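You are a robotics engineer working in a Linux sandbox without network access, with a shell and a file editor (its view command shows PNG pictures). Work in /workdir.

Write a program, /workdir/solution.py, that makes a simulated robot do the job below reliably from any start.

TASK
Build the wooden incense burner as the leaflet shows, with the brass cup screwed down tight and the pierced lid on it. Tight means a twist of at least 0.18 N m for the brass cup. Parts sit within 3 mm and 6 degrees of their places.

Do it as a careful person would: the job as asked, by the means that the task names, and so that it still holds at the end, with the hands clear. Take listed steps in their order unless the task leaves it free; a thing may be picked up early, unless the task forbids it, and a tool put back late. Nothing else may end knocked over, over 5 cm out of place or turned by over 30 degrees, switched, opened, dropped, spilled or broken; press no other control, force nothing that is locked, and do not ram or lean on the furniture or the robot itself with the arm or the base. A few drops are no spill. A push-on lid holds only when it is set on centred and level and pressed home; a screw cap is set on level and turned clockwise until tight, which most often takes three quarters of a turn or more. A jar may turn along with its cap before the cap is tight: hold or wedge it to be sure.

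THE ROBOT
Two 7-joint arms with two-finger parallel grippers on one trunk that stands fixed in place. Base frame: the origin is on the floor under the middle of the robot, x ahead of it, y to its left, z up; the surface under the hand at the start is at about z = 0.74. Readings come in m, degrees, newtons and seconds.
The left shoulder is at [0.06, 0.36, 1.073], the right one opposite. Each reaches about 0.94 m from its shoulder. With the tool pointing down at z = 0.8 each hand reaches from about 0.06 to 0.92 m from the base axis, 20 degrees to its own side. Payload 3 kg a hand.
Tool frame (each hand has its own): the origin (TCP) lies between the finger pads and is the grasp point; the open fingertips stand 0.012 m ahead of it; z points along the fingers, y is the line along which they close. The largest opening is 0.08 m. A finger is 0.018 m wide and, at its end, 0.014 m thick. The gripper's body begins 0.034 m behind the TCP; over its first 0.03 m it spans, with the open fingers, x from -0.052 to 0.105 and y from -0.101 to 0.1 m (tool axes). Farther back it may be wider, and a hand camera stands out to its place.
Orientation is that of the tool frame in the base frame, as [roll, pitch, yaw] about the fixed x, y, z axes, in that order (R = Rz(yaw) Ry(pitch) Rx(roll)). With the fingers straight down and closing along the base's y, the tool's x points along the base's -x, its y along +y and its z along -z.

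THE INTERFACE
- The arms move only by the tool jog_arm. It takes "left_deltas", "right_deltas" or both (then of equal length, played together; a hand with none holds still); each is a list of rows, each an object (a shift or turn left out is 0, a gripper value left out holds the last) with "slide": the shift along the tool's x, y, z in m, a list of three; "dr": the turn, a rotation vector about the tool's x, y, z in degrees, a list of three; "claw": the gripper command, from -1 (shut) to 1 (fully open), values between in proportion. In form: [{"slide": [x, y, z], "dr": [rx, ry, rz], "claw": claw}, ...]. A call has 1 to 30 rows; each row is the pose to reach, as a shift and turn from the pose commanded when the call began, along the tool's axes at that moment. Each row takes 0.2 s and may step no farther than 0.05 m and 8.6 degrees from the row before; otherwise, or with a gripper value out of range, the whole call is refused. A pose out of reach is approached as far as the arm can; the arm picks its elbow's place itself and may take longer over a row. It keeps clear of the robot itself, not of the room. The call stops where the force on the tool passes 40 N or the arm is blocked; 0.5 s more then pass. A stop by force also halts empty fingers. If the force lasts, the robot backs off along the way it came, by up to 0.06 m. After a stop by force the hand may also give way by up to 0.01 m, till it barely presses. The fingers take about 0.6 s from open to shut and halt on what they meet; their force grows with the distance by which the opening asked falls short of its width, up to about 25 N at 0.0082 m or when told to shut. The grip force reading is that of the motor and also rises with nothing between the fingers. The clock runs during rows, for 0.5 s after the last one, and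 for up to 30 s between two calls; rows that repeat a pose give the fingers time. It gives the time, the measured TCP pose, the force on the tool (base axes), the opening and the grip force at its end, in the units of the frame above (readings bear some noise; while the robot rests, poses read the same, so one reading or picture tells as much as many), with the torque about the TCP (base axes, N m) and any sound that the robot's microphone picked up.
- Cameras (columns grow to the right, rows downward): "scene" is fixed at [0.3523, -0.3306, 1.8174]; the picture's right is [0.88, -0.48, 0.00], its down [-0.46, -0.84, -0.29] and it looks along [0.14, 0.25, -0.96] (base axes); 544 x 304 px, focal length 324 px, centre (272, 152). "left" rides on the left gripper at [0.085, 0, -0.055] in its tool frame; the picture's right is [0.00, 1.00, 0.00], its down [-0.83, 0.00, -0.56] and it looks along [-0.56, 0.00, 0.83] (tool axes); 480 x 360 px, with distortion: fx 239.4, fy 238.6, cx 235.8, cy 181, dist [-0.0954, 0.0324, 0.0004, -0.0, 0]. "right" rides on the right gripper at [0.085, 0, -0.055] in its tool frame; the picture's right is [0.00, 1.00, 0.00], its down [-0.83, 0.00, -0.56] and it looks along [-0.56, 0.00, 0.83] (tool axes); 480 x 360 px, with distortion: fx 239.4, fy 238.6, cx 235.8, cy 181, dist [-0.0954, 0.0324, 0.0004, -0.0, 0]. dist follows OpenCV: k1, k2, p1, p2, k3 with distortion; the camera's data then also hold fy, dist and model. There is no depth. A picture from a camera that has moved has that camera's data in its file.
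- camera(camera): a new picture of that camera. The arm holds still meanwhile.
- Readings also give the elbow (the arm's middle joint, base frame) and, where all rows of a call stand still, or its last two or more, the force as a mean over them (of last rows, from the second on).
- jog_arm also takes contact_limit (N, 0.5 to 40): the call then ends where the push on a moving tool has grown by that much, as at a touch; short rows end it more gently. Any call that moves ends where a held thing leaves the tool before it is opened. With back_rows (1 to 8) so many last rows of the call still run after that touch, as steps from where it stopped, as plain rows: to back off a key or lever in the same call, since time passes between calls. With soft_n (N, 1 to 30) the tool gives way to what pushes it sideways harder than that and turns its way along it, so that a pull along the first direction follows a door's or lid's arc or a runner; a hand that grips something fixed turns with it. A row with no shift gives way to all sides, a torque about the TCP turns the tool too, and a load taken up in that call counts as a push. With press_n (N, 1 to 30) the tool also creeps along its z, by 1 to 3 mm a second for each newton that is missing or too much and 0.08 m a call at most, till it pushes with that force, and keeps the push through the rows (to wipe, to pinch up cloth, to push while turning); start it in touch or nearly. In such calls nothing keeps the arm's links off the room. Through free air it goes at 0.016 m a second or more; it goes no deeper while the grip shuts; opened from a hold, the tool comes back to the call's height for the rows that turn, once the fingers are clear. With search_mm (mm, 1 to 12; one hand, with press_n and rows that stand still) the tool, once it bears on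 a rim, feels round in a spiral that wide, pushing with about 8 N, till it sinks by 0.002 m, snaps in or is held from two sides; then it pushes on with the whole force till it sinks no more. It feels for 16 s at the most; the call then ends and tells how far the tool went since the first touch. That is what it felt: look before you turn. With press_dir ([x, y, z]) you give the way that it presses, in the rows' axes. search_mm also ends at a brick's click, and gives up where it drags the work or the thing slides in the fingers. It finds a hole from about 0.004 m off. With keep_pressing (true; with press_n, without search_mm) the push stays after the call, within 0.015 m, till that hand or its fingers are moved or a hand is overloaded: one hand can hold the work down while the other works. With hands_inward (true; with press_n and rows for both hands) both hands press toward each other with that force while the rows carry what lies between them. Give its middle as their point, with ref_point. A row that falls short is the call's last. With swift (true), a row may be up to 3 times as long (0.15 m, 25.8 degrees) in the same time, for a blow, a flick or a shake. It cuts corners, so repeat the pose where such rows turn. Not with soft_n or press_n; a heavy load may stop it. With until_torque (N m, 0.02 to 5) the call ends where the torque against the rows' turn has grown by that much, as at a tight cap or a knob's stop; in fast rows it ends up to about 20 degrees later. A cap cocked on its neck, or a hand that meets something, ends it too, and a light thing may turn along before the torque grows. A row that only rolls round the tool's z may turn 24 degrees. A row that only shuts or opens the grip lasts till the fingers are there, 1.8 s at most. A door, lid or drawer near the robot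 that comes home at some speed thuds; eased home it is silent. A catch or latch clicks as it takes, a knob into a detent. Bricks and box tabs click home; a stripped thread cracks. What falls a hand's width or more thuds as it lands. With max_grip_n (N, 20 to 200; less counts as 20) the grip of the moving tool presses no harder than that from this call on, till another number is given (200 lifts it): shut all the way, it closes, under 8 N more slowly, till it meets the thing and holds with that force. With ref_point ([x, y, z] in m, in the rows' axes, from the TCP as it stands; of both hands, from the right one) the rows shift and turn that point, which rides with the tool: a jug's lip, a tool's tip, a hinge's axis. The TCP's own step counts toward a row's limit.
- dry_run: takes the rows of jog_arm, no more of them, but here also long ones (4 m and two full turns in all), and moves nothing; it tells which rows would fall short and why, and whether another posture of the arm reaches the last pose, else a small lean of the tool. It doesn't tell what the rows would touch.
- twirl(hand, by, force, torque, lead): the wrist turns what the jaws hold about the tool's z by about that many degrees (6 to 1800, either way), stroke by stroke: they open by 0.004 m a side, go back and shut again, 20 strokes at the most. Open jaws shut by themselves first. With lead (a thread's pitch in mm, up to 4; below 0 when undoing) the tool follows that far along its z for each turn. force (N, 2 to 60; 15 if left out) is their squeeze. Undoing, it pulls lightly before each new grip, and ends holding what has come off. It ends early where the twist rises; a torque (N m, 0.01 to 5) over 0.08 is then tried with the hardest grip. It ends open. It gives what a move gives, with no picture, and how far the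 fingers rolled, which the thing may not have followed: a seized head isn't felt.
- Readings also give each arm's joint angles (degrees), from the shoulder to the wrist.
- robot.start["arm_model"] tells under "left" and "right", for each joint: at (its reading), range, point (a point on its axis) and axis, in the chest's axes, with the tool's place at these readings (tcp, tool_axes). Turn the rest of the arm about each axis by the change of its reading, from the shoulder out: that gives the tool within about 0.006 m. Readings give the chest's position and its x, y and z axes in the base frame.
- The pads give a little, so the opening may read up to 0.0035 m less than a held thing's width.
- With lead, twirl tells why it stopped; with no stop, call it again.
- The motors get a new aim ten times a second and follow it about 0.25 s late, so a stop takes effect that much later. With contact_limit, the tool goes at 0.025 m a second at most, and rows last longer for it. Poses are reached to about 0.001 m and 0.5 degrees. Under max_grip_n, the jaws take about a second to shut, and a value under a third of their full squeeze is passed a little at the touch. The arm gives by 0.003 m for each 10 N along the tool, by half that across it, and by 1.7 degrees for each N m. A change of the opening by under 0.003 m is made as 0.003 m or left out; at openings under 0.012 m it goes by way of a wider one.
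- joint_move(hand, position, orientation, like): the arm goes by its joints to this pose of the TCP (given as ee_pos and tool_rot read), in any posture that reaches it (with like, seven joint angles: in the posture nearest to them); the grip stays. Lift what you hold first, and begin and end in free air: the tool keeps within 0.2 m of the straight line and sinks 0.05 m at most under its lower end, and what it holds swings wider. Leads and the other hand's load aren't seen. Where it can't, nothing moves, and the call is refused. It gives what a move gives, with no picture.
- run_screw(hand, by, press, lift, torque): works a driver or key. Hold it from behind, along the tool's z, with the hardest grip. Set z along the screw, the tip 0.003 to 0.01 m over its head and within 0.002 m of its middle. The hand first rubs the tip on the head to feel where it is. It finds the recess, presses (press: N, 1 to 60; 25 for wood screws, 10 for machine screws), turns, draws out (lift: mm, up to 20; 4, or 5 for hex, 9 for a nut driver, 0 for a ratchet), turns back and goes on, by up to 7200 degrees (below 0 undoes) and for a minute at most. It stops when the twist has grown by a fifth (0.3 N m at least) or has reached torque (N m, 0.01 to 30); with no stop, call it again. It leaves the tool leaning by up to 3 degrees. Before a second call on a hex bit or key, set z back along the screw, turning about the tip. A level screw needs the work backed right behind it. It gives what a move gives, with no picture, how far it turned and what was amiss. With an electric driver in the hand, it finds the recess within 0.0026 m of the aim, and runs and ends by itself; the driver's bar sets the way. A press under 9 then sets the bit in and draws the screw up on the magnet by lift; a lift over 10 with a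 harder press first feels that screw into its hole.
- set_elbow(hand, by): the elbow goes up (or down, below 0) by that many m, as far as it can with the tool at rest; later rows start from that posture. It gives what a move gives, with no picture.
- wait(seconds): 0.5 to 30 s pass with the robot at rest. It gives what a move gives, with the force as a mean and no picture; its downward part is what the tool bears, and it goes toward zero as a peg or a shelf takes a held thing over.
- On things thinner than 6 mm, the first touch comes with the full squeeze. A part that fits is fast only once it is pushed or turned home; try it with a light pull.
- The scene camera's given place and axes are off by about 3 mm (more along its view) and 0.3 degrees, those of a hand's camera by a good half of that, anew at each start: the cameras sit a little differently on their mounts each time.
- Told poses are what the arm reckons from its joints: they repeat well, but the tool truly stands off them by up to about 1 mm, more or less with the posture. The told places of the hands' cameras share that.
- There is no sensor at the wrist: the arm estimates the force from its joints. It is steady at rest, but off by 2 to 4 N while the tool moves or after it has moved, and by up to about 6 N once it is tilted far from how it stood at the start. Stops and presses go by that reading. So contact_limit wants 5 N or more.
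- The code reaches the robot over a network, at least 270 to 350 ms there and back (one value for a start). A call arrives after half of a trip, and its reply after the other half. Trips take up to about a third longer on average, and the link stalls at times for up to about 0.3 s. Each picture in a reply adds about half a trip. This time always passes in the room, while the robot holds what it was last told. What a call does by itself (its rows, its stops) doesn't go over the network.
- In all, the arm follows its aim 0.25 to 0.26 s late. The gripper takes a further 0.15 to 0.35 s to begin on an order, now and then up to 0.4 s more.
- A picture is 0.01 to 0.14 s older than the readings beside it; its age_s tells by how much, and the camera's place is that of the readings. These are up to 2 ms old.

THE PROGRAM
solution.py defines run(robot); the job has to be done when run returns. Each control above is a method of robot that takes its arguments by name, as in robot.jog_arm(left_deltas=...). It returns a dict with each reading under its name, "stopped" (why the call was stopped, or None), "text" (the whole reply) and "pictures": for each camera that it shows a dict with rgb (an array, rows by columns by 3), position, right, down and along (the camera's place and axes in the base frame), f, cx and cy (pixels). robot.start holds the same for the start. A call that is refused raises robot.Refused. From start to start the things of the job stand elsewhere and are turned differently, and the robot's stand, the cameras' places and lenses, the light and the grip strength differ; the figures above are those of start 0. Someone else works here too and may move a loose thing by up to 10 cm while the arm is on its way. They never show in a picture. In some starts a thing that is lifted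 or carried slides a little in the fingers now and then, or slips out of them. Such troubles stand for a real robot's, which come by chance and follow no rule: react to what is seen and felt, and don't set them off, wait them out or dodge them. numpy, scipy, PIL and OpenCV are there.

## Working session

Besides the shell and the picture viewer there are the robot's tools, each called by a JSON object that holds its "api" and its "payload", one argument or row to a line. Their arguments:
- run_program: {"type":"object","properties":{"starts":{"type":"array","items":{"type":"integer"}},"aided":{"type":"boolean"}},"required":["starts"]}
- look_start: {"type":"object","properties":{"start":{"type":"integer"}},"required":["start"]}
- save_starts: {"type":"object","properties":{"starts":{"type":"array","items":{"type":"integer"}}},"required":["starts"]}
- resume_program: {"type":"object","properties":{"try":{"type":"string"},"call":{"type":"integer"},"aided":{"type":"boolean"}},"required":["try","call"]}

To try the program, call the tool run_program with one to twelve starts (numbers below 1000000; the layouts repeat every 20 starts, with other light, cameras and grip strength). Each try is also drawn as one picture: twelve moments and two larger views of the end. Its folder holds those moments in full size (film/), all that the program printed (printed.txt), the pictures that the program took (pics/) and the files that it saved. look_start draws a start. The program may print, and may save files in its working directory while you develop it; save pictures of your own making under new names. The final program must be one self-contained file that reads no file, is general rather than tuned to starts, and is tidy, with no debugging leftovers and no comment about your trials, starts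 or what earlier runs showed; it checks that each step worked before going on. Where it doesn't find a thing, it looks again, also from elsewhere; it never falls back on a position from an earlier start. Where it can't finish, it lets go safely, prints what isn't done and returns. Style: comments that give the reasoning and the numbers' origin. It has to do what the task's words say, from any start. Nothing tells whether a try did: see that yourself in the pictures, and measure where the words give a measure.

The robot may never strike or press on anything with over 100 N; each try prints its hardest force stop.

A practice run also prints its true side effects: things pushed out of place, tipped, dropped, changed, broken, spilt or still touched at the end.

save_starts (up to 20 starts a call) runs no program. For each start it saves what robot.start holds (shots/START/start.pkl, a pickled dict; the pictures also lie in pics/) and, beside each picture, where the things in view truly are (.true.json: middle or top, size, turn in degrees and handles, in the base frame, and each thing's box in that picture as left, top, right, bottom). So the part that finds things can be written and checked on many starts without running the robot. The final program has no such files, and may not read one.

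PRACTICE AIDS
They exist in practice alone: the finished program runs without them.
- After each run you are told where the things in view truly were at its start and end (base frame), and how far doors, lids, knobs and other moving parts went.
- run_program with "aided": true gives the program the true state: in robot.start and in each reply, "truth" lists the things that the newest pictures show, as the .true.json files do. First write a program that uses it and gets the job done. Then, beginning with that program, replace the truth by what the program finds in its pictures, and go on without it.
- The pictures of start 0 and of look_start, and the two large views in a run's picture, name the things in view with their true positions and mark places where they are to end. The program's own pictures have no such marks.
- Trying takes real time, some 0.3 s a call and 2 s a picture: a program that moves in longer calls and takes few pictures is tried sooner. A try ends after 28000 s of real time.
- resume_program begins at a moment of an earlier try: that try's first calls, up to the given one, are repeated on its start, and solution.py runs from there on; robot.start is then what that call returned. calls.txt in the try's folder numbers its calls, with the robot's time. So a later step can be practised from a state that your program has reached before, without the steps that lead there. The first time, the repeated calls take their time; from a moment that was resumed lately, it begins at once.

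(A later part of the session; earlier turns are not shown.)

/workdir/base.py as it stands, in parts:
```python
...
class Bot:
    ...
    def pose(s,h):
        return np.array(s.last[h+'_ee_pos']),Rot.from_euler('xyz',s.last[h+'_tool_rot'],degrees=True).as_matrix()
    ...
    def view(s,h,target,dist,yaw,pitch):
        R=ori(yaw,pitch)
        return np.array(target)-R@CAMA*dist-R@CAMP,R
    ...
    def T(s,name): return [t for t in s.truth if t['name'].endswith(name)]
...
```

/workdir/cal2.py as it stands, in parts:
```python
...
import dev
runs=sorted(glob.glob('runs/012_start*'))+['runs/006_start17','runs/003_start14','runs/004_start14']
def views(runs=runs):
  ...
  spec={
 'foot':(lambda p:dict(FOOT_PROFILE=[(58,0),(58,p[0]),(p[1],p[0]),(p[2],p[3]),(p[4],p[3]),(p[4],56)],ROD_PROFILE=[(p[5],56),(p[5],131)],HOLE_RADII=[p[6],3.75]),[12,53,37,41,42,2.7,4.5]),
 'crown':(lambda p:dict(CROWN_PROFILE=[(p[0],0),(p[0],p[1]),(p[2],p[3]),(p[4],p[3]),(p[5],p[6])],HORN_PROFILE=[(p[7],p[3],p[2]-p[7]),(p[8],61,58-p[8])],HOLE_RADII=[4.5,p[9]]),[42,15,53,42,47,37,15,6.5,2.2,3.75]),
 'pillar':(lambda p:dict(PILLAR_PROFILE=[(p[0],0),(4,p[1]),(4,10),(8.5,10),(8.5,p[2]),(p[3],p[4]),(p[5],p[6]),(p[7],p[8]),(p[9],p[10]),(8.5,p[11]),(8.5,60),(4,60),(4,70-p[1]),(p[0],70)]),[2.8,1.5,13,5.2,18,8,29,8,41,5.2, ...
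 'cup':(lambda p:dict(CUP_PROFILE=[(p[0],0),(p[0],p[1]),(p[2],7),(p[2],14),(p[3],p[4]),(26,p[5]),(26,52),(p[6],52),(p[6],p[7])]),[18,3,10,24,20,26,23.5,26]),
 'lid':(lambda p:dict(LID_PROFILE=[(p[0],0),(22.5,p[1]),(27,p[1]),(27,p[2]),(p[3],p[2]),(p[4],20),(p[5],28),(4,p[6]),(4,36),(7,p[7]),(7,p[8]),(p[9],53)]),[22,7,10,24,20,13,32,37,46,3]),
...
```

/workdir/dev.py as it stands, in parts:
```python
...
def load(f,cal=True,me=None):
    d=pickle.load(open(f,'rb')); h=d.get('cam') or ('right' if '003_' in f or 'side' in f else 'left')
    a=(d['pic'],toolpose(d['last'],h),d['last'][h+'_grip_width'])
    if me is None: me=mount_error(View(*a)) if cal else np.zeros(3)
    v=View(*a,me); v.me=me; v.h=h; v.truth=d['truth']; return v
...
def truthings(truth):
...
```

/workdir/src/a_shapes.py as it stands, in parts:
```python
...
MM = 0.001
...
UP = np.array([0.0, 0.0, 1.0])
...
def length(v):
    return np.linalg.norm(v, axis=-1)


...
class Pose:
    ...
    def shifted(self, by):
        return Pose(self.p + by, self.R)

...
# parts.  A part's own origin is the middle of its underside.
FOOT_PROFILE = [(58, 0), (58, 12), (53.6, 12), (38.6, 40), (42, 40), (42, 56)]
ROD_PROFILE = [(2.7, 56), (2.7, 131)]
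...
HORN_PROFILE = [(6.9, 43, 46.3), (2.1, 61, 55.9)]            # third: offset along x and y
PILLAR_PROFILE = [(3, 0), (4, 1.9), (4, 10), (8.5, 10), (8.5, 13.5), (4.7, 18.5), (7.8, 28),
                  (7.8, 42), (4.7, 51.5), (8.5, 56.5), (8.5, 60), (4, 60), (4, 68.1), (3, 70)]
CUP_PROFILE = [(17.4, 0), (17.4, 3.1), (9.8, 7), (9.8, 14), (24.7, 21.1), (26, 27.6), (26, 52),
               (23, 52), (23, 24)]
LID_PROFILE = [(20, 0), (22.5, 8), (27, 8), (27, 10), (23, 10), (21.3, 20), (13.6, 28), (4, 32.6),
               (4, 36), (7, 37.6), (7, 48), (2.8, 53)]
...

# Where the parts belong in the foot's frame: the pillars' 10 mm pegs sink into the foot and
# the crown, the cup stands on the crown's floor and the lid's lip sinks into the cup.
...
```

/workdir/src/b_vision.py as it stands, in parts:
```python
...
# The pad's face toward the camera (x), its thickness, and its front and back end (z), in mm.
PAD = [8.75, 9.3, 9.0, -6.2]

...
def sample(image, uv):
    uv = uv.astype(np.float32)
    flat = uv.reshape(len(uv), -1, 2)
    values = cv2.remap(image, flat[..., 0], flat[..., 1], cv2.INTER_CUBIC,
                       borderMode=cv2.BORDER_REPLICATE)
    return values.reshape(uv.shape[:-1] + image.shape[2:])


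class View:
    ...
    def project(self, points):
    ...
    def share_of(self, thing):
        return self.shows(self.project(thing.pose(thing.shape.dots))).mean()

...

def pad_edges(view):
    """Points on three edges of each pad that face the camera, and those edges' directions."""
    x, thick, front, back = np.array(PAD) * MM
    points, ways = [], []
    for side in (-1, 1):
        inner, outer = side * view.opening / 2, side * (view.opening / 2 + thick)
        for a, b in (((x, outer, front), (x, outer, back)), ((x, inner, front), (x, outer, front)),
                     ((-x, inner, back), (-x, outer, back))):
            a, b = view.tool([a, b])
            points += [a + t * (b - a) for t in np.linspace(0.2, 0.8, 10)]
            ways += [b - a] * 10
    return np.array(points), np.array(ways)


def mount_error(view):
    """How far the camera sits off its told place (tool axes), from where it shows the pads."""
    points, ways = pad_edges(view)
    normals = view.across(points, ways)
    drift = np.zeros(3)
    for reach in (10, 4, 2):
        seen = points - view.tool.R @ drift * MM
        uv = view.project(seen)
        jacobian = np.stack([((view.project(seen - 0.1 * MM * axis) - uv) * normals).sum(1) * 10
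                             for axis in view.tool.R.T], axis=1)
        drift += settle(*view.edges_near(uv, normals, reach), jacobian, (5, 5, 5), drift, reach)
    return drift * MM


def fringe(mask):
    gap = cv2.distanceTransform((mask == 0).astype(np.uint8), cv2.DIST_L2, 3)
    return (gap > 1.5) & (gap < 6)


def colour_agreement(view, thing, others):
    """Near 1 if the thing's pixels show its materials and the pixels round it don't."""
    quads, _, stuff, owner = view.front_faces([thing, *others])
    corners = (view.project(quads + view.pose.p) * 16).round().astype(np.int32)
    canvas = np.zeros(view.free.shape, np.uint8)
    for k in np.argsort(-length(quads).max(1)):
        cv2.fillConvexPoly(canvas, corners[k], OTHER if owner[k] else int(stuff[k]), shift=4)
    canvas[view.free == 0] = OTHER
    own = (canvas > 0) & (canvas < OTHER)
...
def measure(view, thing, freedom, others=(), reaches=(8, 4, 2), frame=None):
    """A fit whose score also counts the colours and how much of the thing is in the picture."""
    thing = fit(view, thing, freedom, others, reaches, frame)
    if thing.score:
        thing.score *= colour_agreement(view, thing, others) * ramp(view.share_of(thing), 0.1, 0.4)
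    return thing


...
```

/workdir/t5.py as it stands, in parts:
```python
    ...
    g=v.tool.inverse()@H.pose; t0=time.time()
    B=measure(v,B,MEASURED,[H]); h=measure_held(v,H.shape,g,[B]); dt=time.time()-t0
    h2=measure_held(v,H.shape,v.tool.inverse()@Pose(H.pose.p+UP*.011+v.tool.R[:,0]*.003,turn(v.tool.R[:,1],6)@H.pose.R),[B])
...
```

View /workdir/v/a.png

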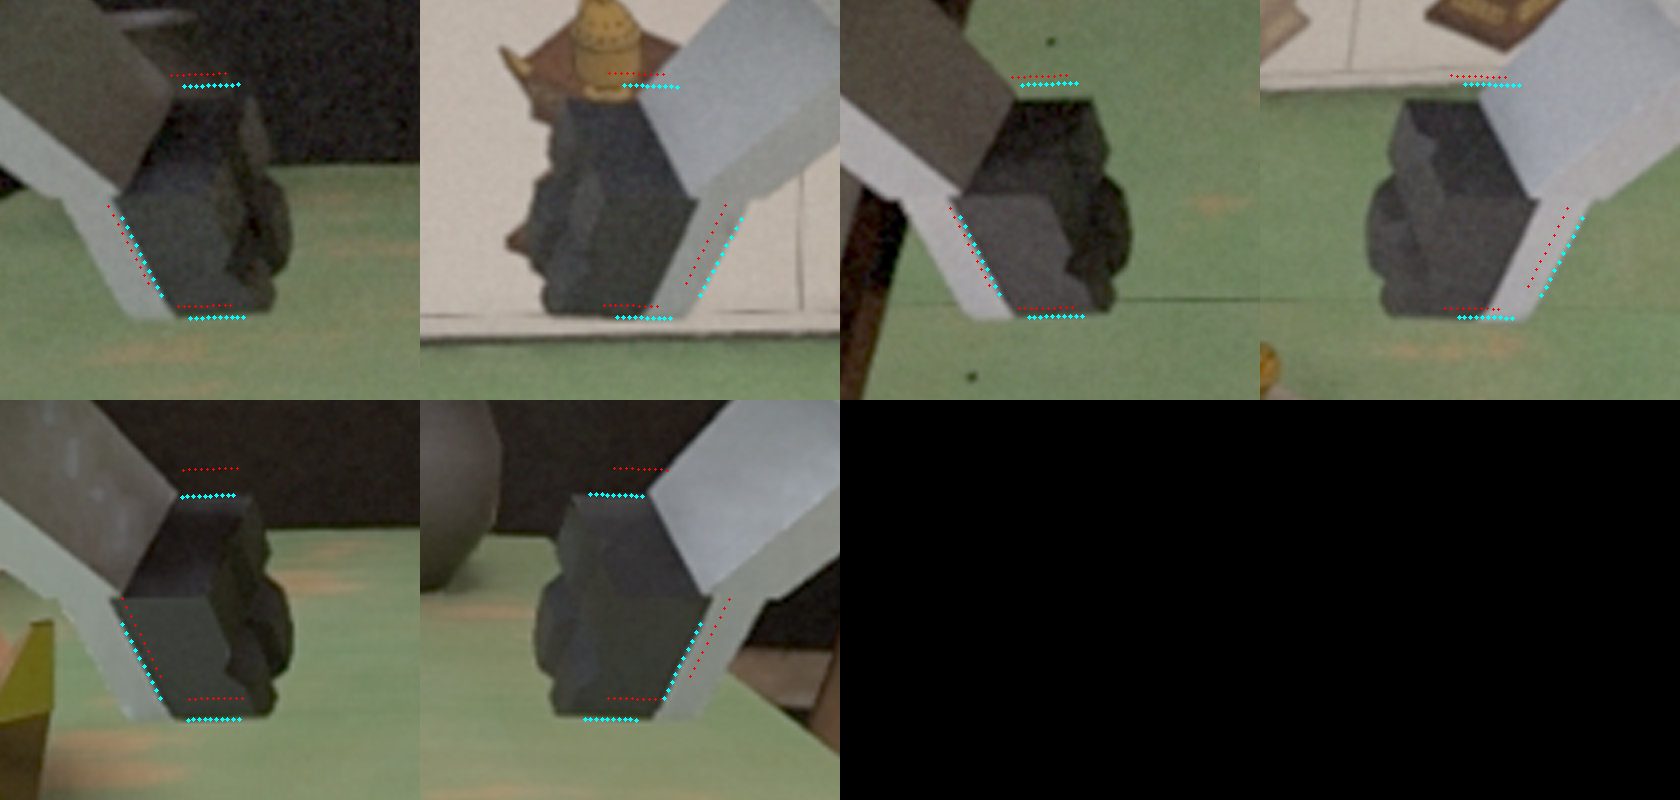

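```bash
cd /workdir && export OMP_NUM_THREADS=1 OPENBLAS_NUM_THREADS=1 && python - <<'E'
s=open('src/b_vision.py').read()
a=s.index('def pad_edges');b=s.index('def fringe')
s=s[:a]+'''def mount_error(view):
    """How far the camera sits off its told place (tool axes), from where it shows the pads.

    The open pads are black, so the right offset has dark just inside four of their edges.
    """
    x, thick, front, back = PAD
    points, outward = [], []
    for side in (-1, 1):
        inner, outer = side * (view.opening / MM / 2 + np.array([0, thick]))
        for a, b, out in (((x, outer, front), (x, outer, back), (0, side, 0)),
                          ((x, outer, back), (-x, outer, back), (0, side, 0)),
                          ((x, inner, front), (x, outer, front), UP),
                          ((-x, inner, back), (-x, outer, back), -UP)):
            points += list(np.linspace(a, b, 12)[2:-2])
            outward += [out] * 8
    grid = np.mgrid[-8:9, -8:9, -8:9].reshape(3, -1).T
    brightness = view.tones[..., 0].copy()
    best = np.zeros(3)
    for step in (1.0, 0.2):
        trials = best + step * grid
        dark, light = (sample(brightness, view.project(view.tool(
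            (points + gap * np.array(outward) - trials[:, None]) * MM))) for gap in (-0.5, 0.5))
        best = trials[np.tanh((light - dark) / 3).sum(1).argmax()]
    return best * MM


'''+s[b:]
open('src/b_vision.py','w').write(s)
s=open('src/a_shapes.py').read()
a=s.index('PILLAR_PROFILE = ');b=s.index('CUP_PROFILE = ')
s=s[:a]+'''PILLAR_PROFILE = [(3, 0), (4, 1.9), (4, 10), (8.5, 10), (8.5, 14), (4.7, 18.5), (7.8, 28),
                  (7.8, 42), (4.7, 51.5), (8.5, 56), (8.5, 60), (4, 60), (4, 68.1), (3, 70)]
'''+s[b:]
s=s.replace('(20, 0), (22.5, 8), (27, 8), (27, 10), (23, 10),','(20, 0), (22.5, 7), (27, 7), (27, 9), (23.5, 11),')
open('src/a_shapes.py','w').write(s)
E
cat > cal3.py <<'E'
from dev import *
import dev
runs=sorted(glob.glob('runs/012_start*'))+['runs/006_start17','runs/003_start14','runs/013_start0']
for r in runs:
    W=[load(f) for f in sorted(glob.glob(r+'/*.pkl'))]
    for h in('left','right'):
        U=[v for v in W if v.h==h and v.opening>0.07]
        M=np.array([v.me for v in U])*1000
        if not len(M): continue
        me=np.median(M,0); E=[]
        for v in W:
            if v.h!=h: continue
            v.pose=v.pose.shifted(v.tool.R@(me*MM-v.me)); T=truthings(v.truth)
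            for t in T:
                if t.name in('foot','crown') and t.pose.height==0 and length(t.middle-v.pose.p)<.3 and v.share_of(t)>.7:
                    th=measure(v,t,(10,10,10,.15,.15,10),[o for o in T if o is not t],(12,6,3,2))
                    if th.score>.5: E.append(v.tool.R.T@(th.middle-t.middle)*1000)
        print(r[5:],h[0],len(M),me,'sd',M.std(0),'| resid',len(E),np.median(E,0) if E else '')
E
python cal3.py
```

```text
012_start0 l 5 [ 3.4 -1.4 -4.6] sd [0.23 0.08 0.46] | resid 16 [0.61 0.02 0.37]
012_start0 r 8 [ 0.6 -1.1 -4. ] sd [0.23 0.28 0.37] | resid 17 [ 0.52 -0.91 -0.52]
012_start1 l 5 [ 0.6  0.2 -1. ] sd [0.08 0.23 0.4 ] | resid 13 [0.84 0.18 0.25]
012_start1 r 8 [ 1.1  0.2 -2.6] sd [0.14 0.21 0.43] | resid 16 [ 1.   -0.25 -1.41]
012_start10 l 5 [ 2.6  1.  -2.6] sd [0.27 0.28 0.3 ] | resid 12 [1.51 0.14 0.31]
012_start10 r 8 [-1.4  0.6  1.4] sd [0.27 0.29 0.16] | resid 18 [ 0.33  0.85 -0.24]
012_start16 l 5 [1.2 0.  0. ] sd [0.16 0.22 0.15] | resid 12 [ 0.48 -0.1   0.27]
012_start16 r 8 [ 0.5 -1.4 -0.6] sd [0.34 0.37 0.34] | resid 13 [ 0.85 -0.63 -0.52]
012_start3 l 5 [ 2.4 -1.4 -2.4] sd [0.15 0.2  0.37] | resid 17 [-0.16 -1.05 -0.21]
012_start3 r 8 [ 1.9 -0.6 -3.4] sd [0.32 0.23 0.28] | resid 17 [ 0.99 -0.06 -0.69]
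012_start8 l 5 [ 2.4  0.2 -0.4] sd [0.15 0.22 0.3 ] | resid 12 [ 0.84 -0.42  0.05]
012_start8 r 8 [ 2.1 -0.8 -4.1] sd [0.22 0.19 0.21] | resid 17 [ 0.99 -0.47 -0.86]
006_start17 l 1 [ 1.6  1.4 -3.2] sd [0. 0. 0.] | resid 7 [-0.23  0.18 -0.25]
006_start17 r 3 [ 0.8 -0.8 -1.8] sd [0.09 0.33 0.34] | resid 10 [ 0.45 -0.52 -0.31]
003_start14 r 16 [-0.3 -0.4 -2.6] sd [3.39 2.35 2.47] | resid 9 [ 1.08 -0.4  -1.12]
013_start0 l 3 [ 3.2 -1.2 -5.4] sd [0.34 0.34 0.34] | resid 0 
013_start0 r 6 [ 0.9 -0.8 -4.6] sd [1.5  1.17 1.14] | resid 3 [-2.33  0.01 -0.09]
```

```bash
cd /workdir && export OMP_NUM_THREADS=1 OPENBLAS_NUM_THREADS=1 && sed -i 's/PAD = \[8.75, 9.3, 9.0, -6.2\]/PAD = [8.75, 8.9, 9.0, -6.2]/' src/b_vision.py && python - <<'E'
s=open('cal2.py').read()
s=s.replace("'runs/004_start14']","'runs/013_start0']").replace(",HOLE_RADII=[p[6],3.75])",",HOLE_RADIUS=p[6])").replace(",HOLE_RADII=[4.5,p[9]])",",HOLE_RADIUS=p[9])")
s=s.replace("[12,53,37,41,42,2.7,4.5]","[12,53.6,38.6,40,42,2.7,4.4]").replace("[42,15,53,42,47,37,15,6.5,2.2,3.75]","[41.8,15,53.2,43,46.8,36.2,15,6.9,2.1,4]")
a=s.index(" 'lid':");b=s.index("  }\n")
s=s[:a]+" 'lid':(lambda p:dict(LID_PROFILE=[(20,0),(22.5,p[1]),(27,p[1]),(27,p[2]),(p[3],p[0]),(p[4],20),(p[5],28),(4,p[6]),(4,36),(7,p[7]),(7,p[8]),(p[9],53)]),[11,7,9,23.5,21,13.6,32.6,37.6,48,2.8]),\n"+s[b:]
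s=s.replace("[18,3,10,24,20,26,23.5,26]","[17.4,3,10,24.7,21,27.6,23,24]").replace("[2.8,1.5,13,5.2,18,8,29,8,41,5.2,52,57]","[3,1.9,14,4.7,18.5,7.8,28,7.8,42,4.7,51.5,56]")
open('cal2.py','w').write(s)
E
python cal2.py
```

```text
foot 153 153 score 0.78 err [-0.08 -0.15  0.13] [0.56 0.65 0.5 ]
   {'FOOT_PROFILE': [[58.0, 0.0], [58.0, 11.6], [53.5, 11.6], [41.3, 34.6], [41.6, 34.6], [41.6, 56.0]], 'ROD_PROFILE': [[2.7, 56.0], [2.7, 131.0]], 'HOLE_RADIUS': 4.4}
crown 103 103 score 0.81 err [ 0.24 -0.17  0.8 ] [0.54 0.61 0.52]
   {'CROWN_PROFILE': [[41.7, 0.0], [41.7, 14.4], [53.2, 42.7], [46.8, 42.7], [36.2, 14.7]], 'HORN_PROFILE': [[6.9, 42.7, 46.3], [2.1, 61.0, 55.9]], 'HOLE_RADIUS': 4.8}
pillar 67 100 score 0.73 err [ 0.1  -0.14  0.14] [0.56 0.55 0.37]
   {'PILLAR_PROFILE': [[3.0, 0.0], [4.0, 1.8], [4.0, 10.0], [8.5, 10.0], [8.5, 14.1], [4.7, 18.4], [7.7, 27.7], [7.8, 41.8], [4.1, 51.7], [8.5, 56.2], [8.5, 60.0], [4.0, 60.0], [4.0, 68.2], [3.0, 70.0]]}
cup 64 64 score 0.78 err [-0.35 -0.3   1.27] [0.61 0.52 0.71]
   {'CUP_PROFILE': [[17.5, 0.0], [17.5, 3.0], [9.7, 7.0], [9.7, 14.0], [24.7, 21.1], [26.0, 28.0], [26.0, 52.0], [23.0, 52.0], [23.0, 23.9]]}
lid 31 31 score 0.82 err [ 0.06 -0.17  0.99] [0.6  0.47 0.58]
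   {'LID_PROFILE': [[20.0, 0.0], [22.5, 7.6], [27.0, 7.6], [27.0, 9.1], [25.0, 11.8], [20.6, 20.0], [13.5, 28.0], [4.0, 32.1], [4.0, 36.0], [7.0, 37.3], [7.0, 48.1], [2.5, 53.0]]}
```

```bash
cd /workdir && export OMP_NUM_THREADS=1 OPENBLAS_NUM_THREADS=1 && python - <<'E'
s=open('src/a_shapes.py').read()
a=s.index('FOOT_PROFILE = [');b=s.index('# Where the parts belong')
s=s[:a]+'''FOOT_PROFILE = [(58, 0), (58, 11.7), (53.5, 11.7), (41.7, 34.3), (41.7, 56)]
ROD_PROFILE = [(2.7, 56), (2.7, 131)]
CROWN_PROFILE = [(41.7, 0), (41.7, 14.7), (53.2, 42.8), (46.8, 42.8), (36.2, 14.8)]
HORN_PROFILE = [(6.9, 42.8, 46.3), (2.1, 61, 55.9)]          # third: offset along x and y
PILLAR_PROFILE = [(3, 0), (4, 1.8), (4, 10), (8.5, 10), (8.5, 14), (4.5, 18.4), (7.8, 28),
                  (7.8, 42), (4.5, 51.6), (8.5, 56), (8.5, 60), (4, 60), (4, 68.2), (3, 70)]
CUP_PROFILE = [(17.5, 0), (17.5, 3), (9.8, 7), (9.8, 14), (24.7, 21.1), (26, 28), (26, 52),
               (23, 52), (23, 24)]
LID_PROFILE = [(20, 0), (22.5, 7.5), (27, 7.5), (27, 9), (25, 11.8), (20.6, 20), (13.5, 28),
               (4, 32.1), (4, 36), (7, 37.3), (7, 48), (2.5, 53)]
HOLE_RADIUS = 4.4

'''+s[b:]
open('src/a_shapes.py','w').write(s)
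E
sed -i 's/B=measure(v,B,MEASURED,\[H\])/B=measure(v,B,MEASURED,[H],(20,10,5,2))/' t5.py; python t5.py
```

```text
crowndown 6 
  mean [-0.04  0.12  1.03  0.32 -0.02  0.78  0.7  -0.06  0.11  1.05  0.31 -0.02  0.78] 
  sd   [0.29 0.23 0.33 0.15 0.32 0.07 0.06 0.29 0.24 0.33 0.15 0.32 0.07] minscore [0.68 0.62 0.67]
crownhover 6 
  mean [-0.45 -0.01  0.76  0.3  -0.06  0.78  0.66 -0.49 -0.03  0.79  0.29 -0.06  0.79] 
  sd   [0.4  0.44 0.3  0.13 0.33 0.06 0.06 0.41 0.47 0.3  0.13 0.33 0.06] minscore [0.72 0.58 0.72]
cupdown 5 
  mean [-0.85  0.05  4.59  0.17  0.    0.42  0.74 -0.89  0.05  4.62  0.17  0.    0.42] 
  sd   [0.37 0.28 0.17 0.06 0.   0.08 0.1  0.36 0.28 0.17 0.07 0.   0.08] minscore [0.35 0.59 0.35]
cuphover 6 
  mean [-0.8   0.06  0.51  0.18  0.    0.55  0.75 -0.87  0.05  0.55  0.19  0.    0.55] 
  sd   [0.38 0.26 0.37 0.09 0.   0.09 0.08 0.38 0.26 0.37 0.08 0.   0.09] minscore [0.47 0.6  0.46]
lidhover 5 
  mean [-0.26  0.06  0.28  0.43  0.    0.75  0.78 -0.39  0.06  0.38  0.62  0.    0.76] 
  sd   [0.6  0.28 0.15 0.15 0.   0.05 0.07 0.59 0.26 0.23 0.29 0.   0.06] minscore [0.65 0.69 0.65]
pillardown 24 
  mean [ 0.24 -0.02  0.35  0.57  0.    0.65  0.72  1.06 -0.01  0.17  0.95  0.    0.65] 
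  sd   [0.52 0.38 0.3  0.24 0.   0.1  0.06 1.84 0.43 0.55 0.61 0.   0.1 ] minscore [0.46 0.51 0.46]
pillarhover 24 
  mean [-0.18 -0.02  0.31  0.92  0.    0.65  0.72 -0.21 -0.07  0.13  1.29  0.    0.66] 
  sd   [0.68 0.56 0.37 0.22 0.   0.09 0.05 0.74 0.62 0.62 0.48 0.   0.08] minscore [0.36 0.58 0.43]
0.13832926750183105
```

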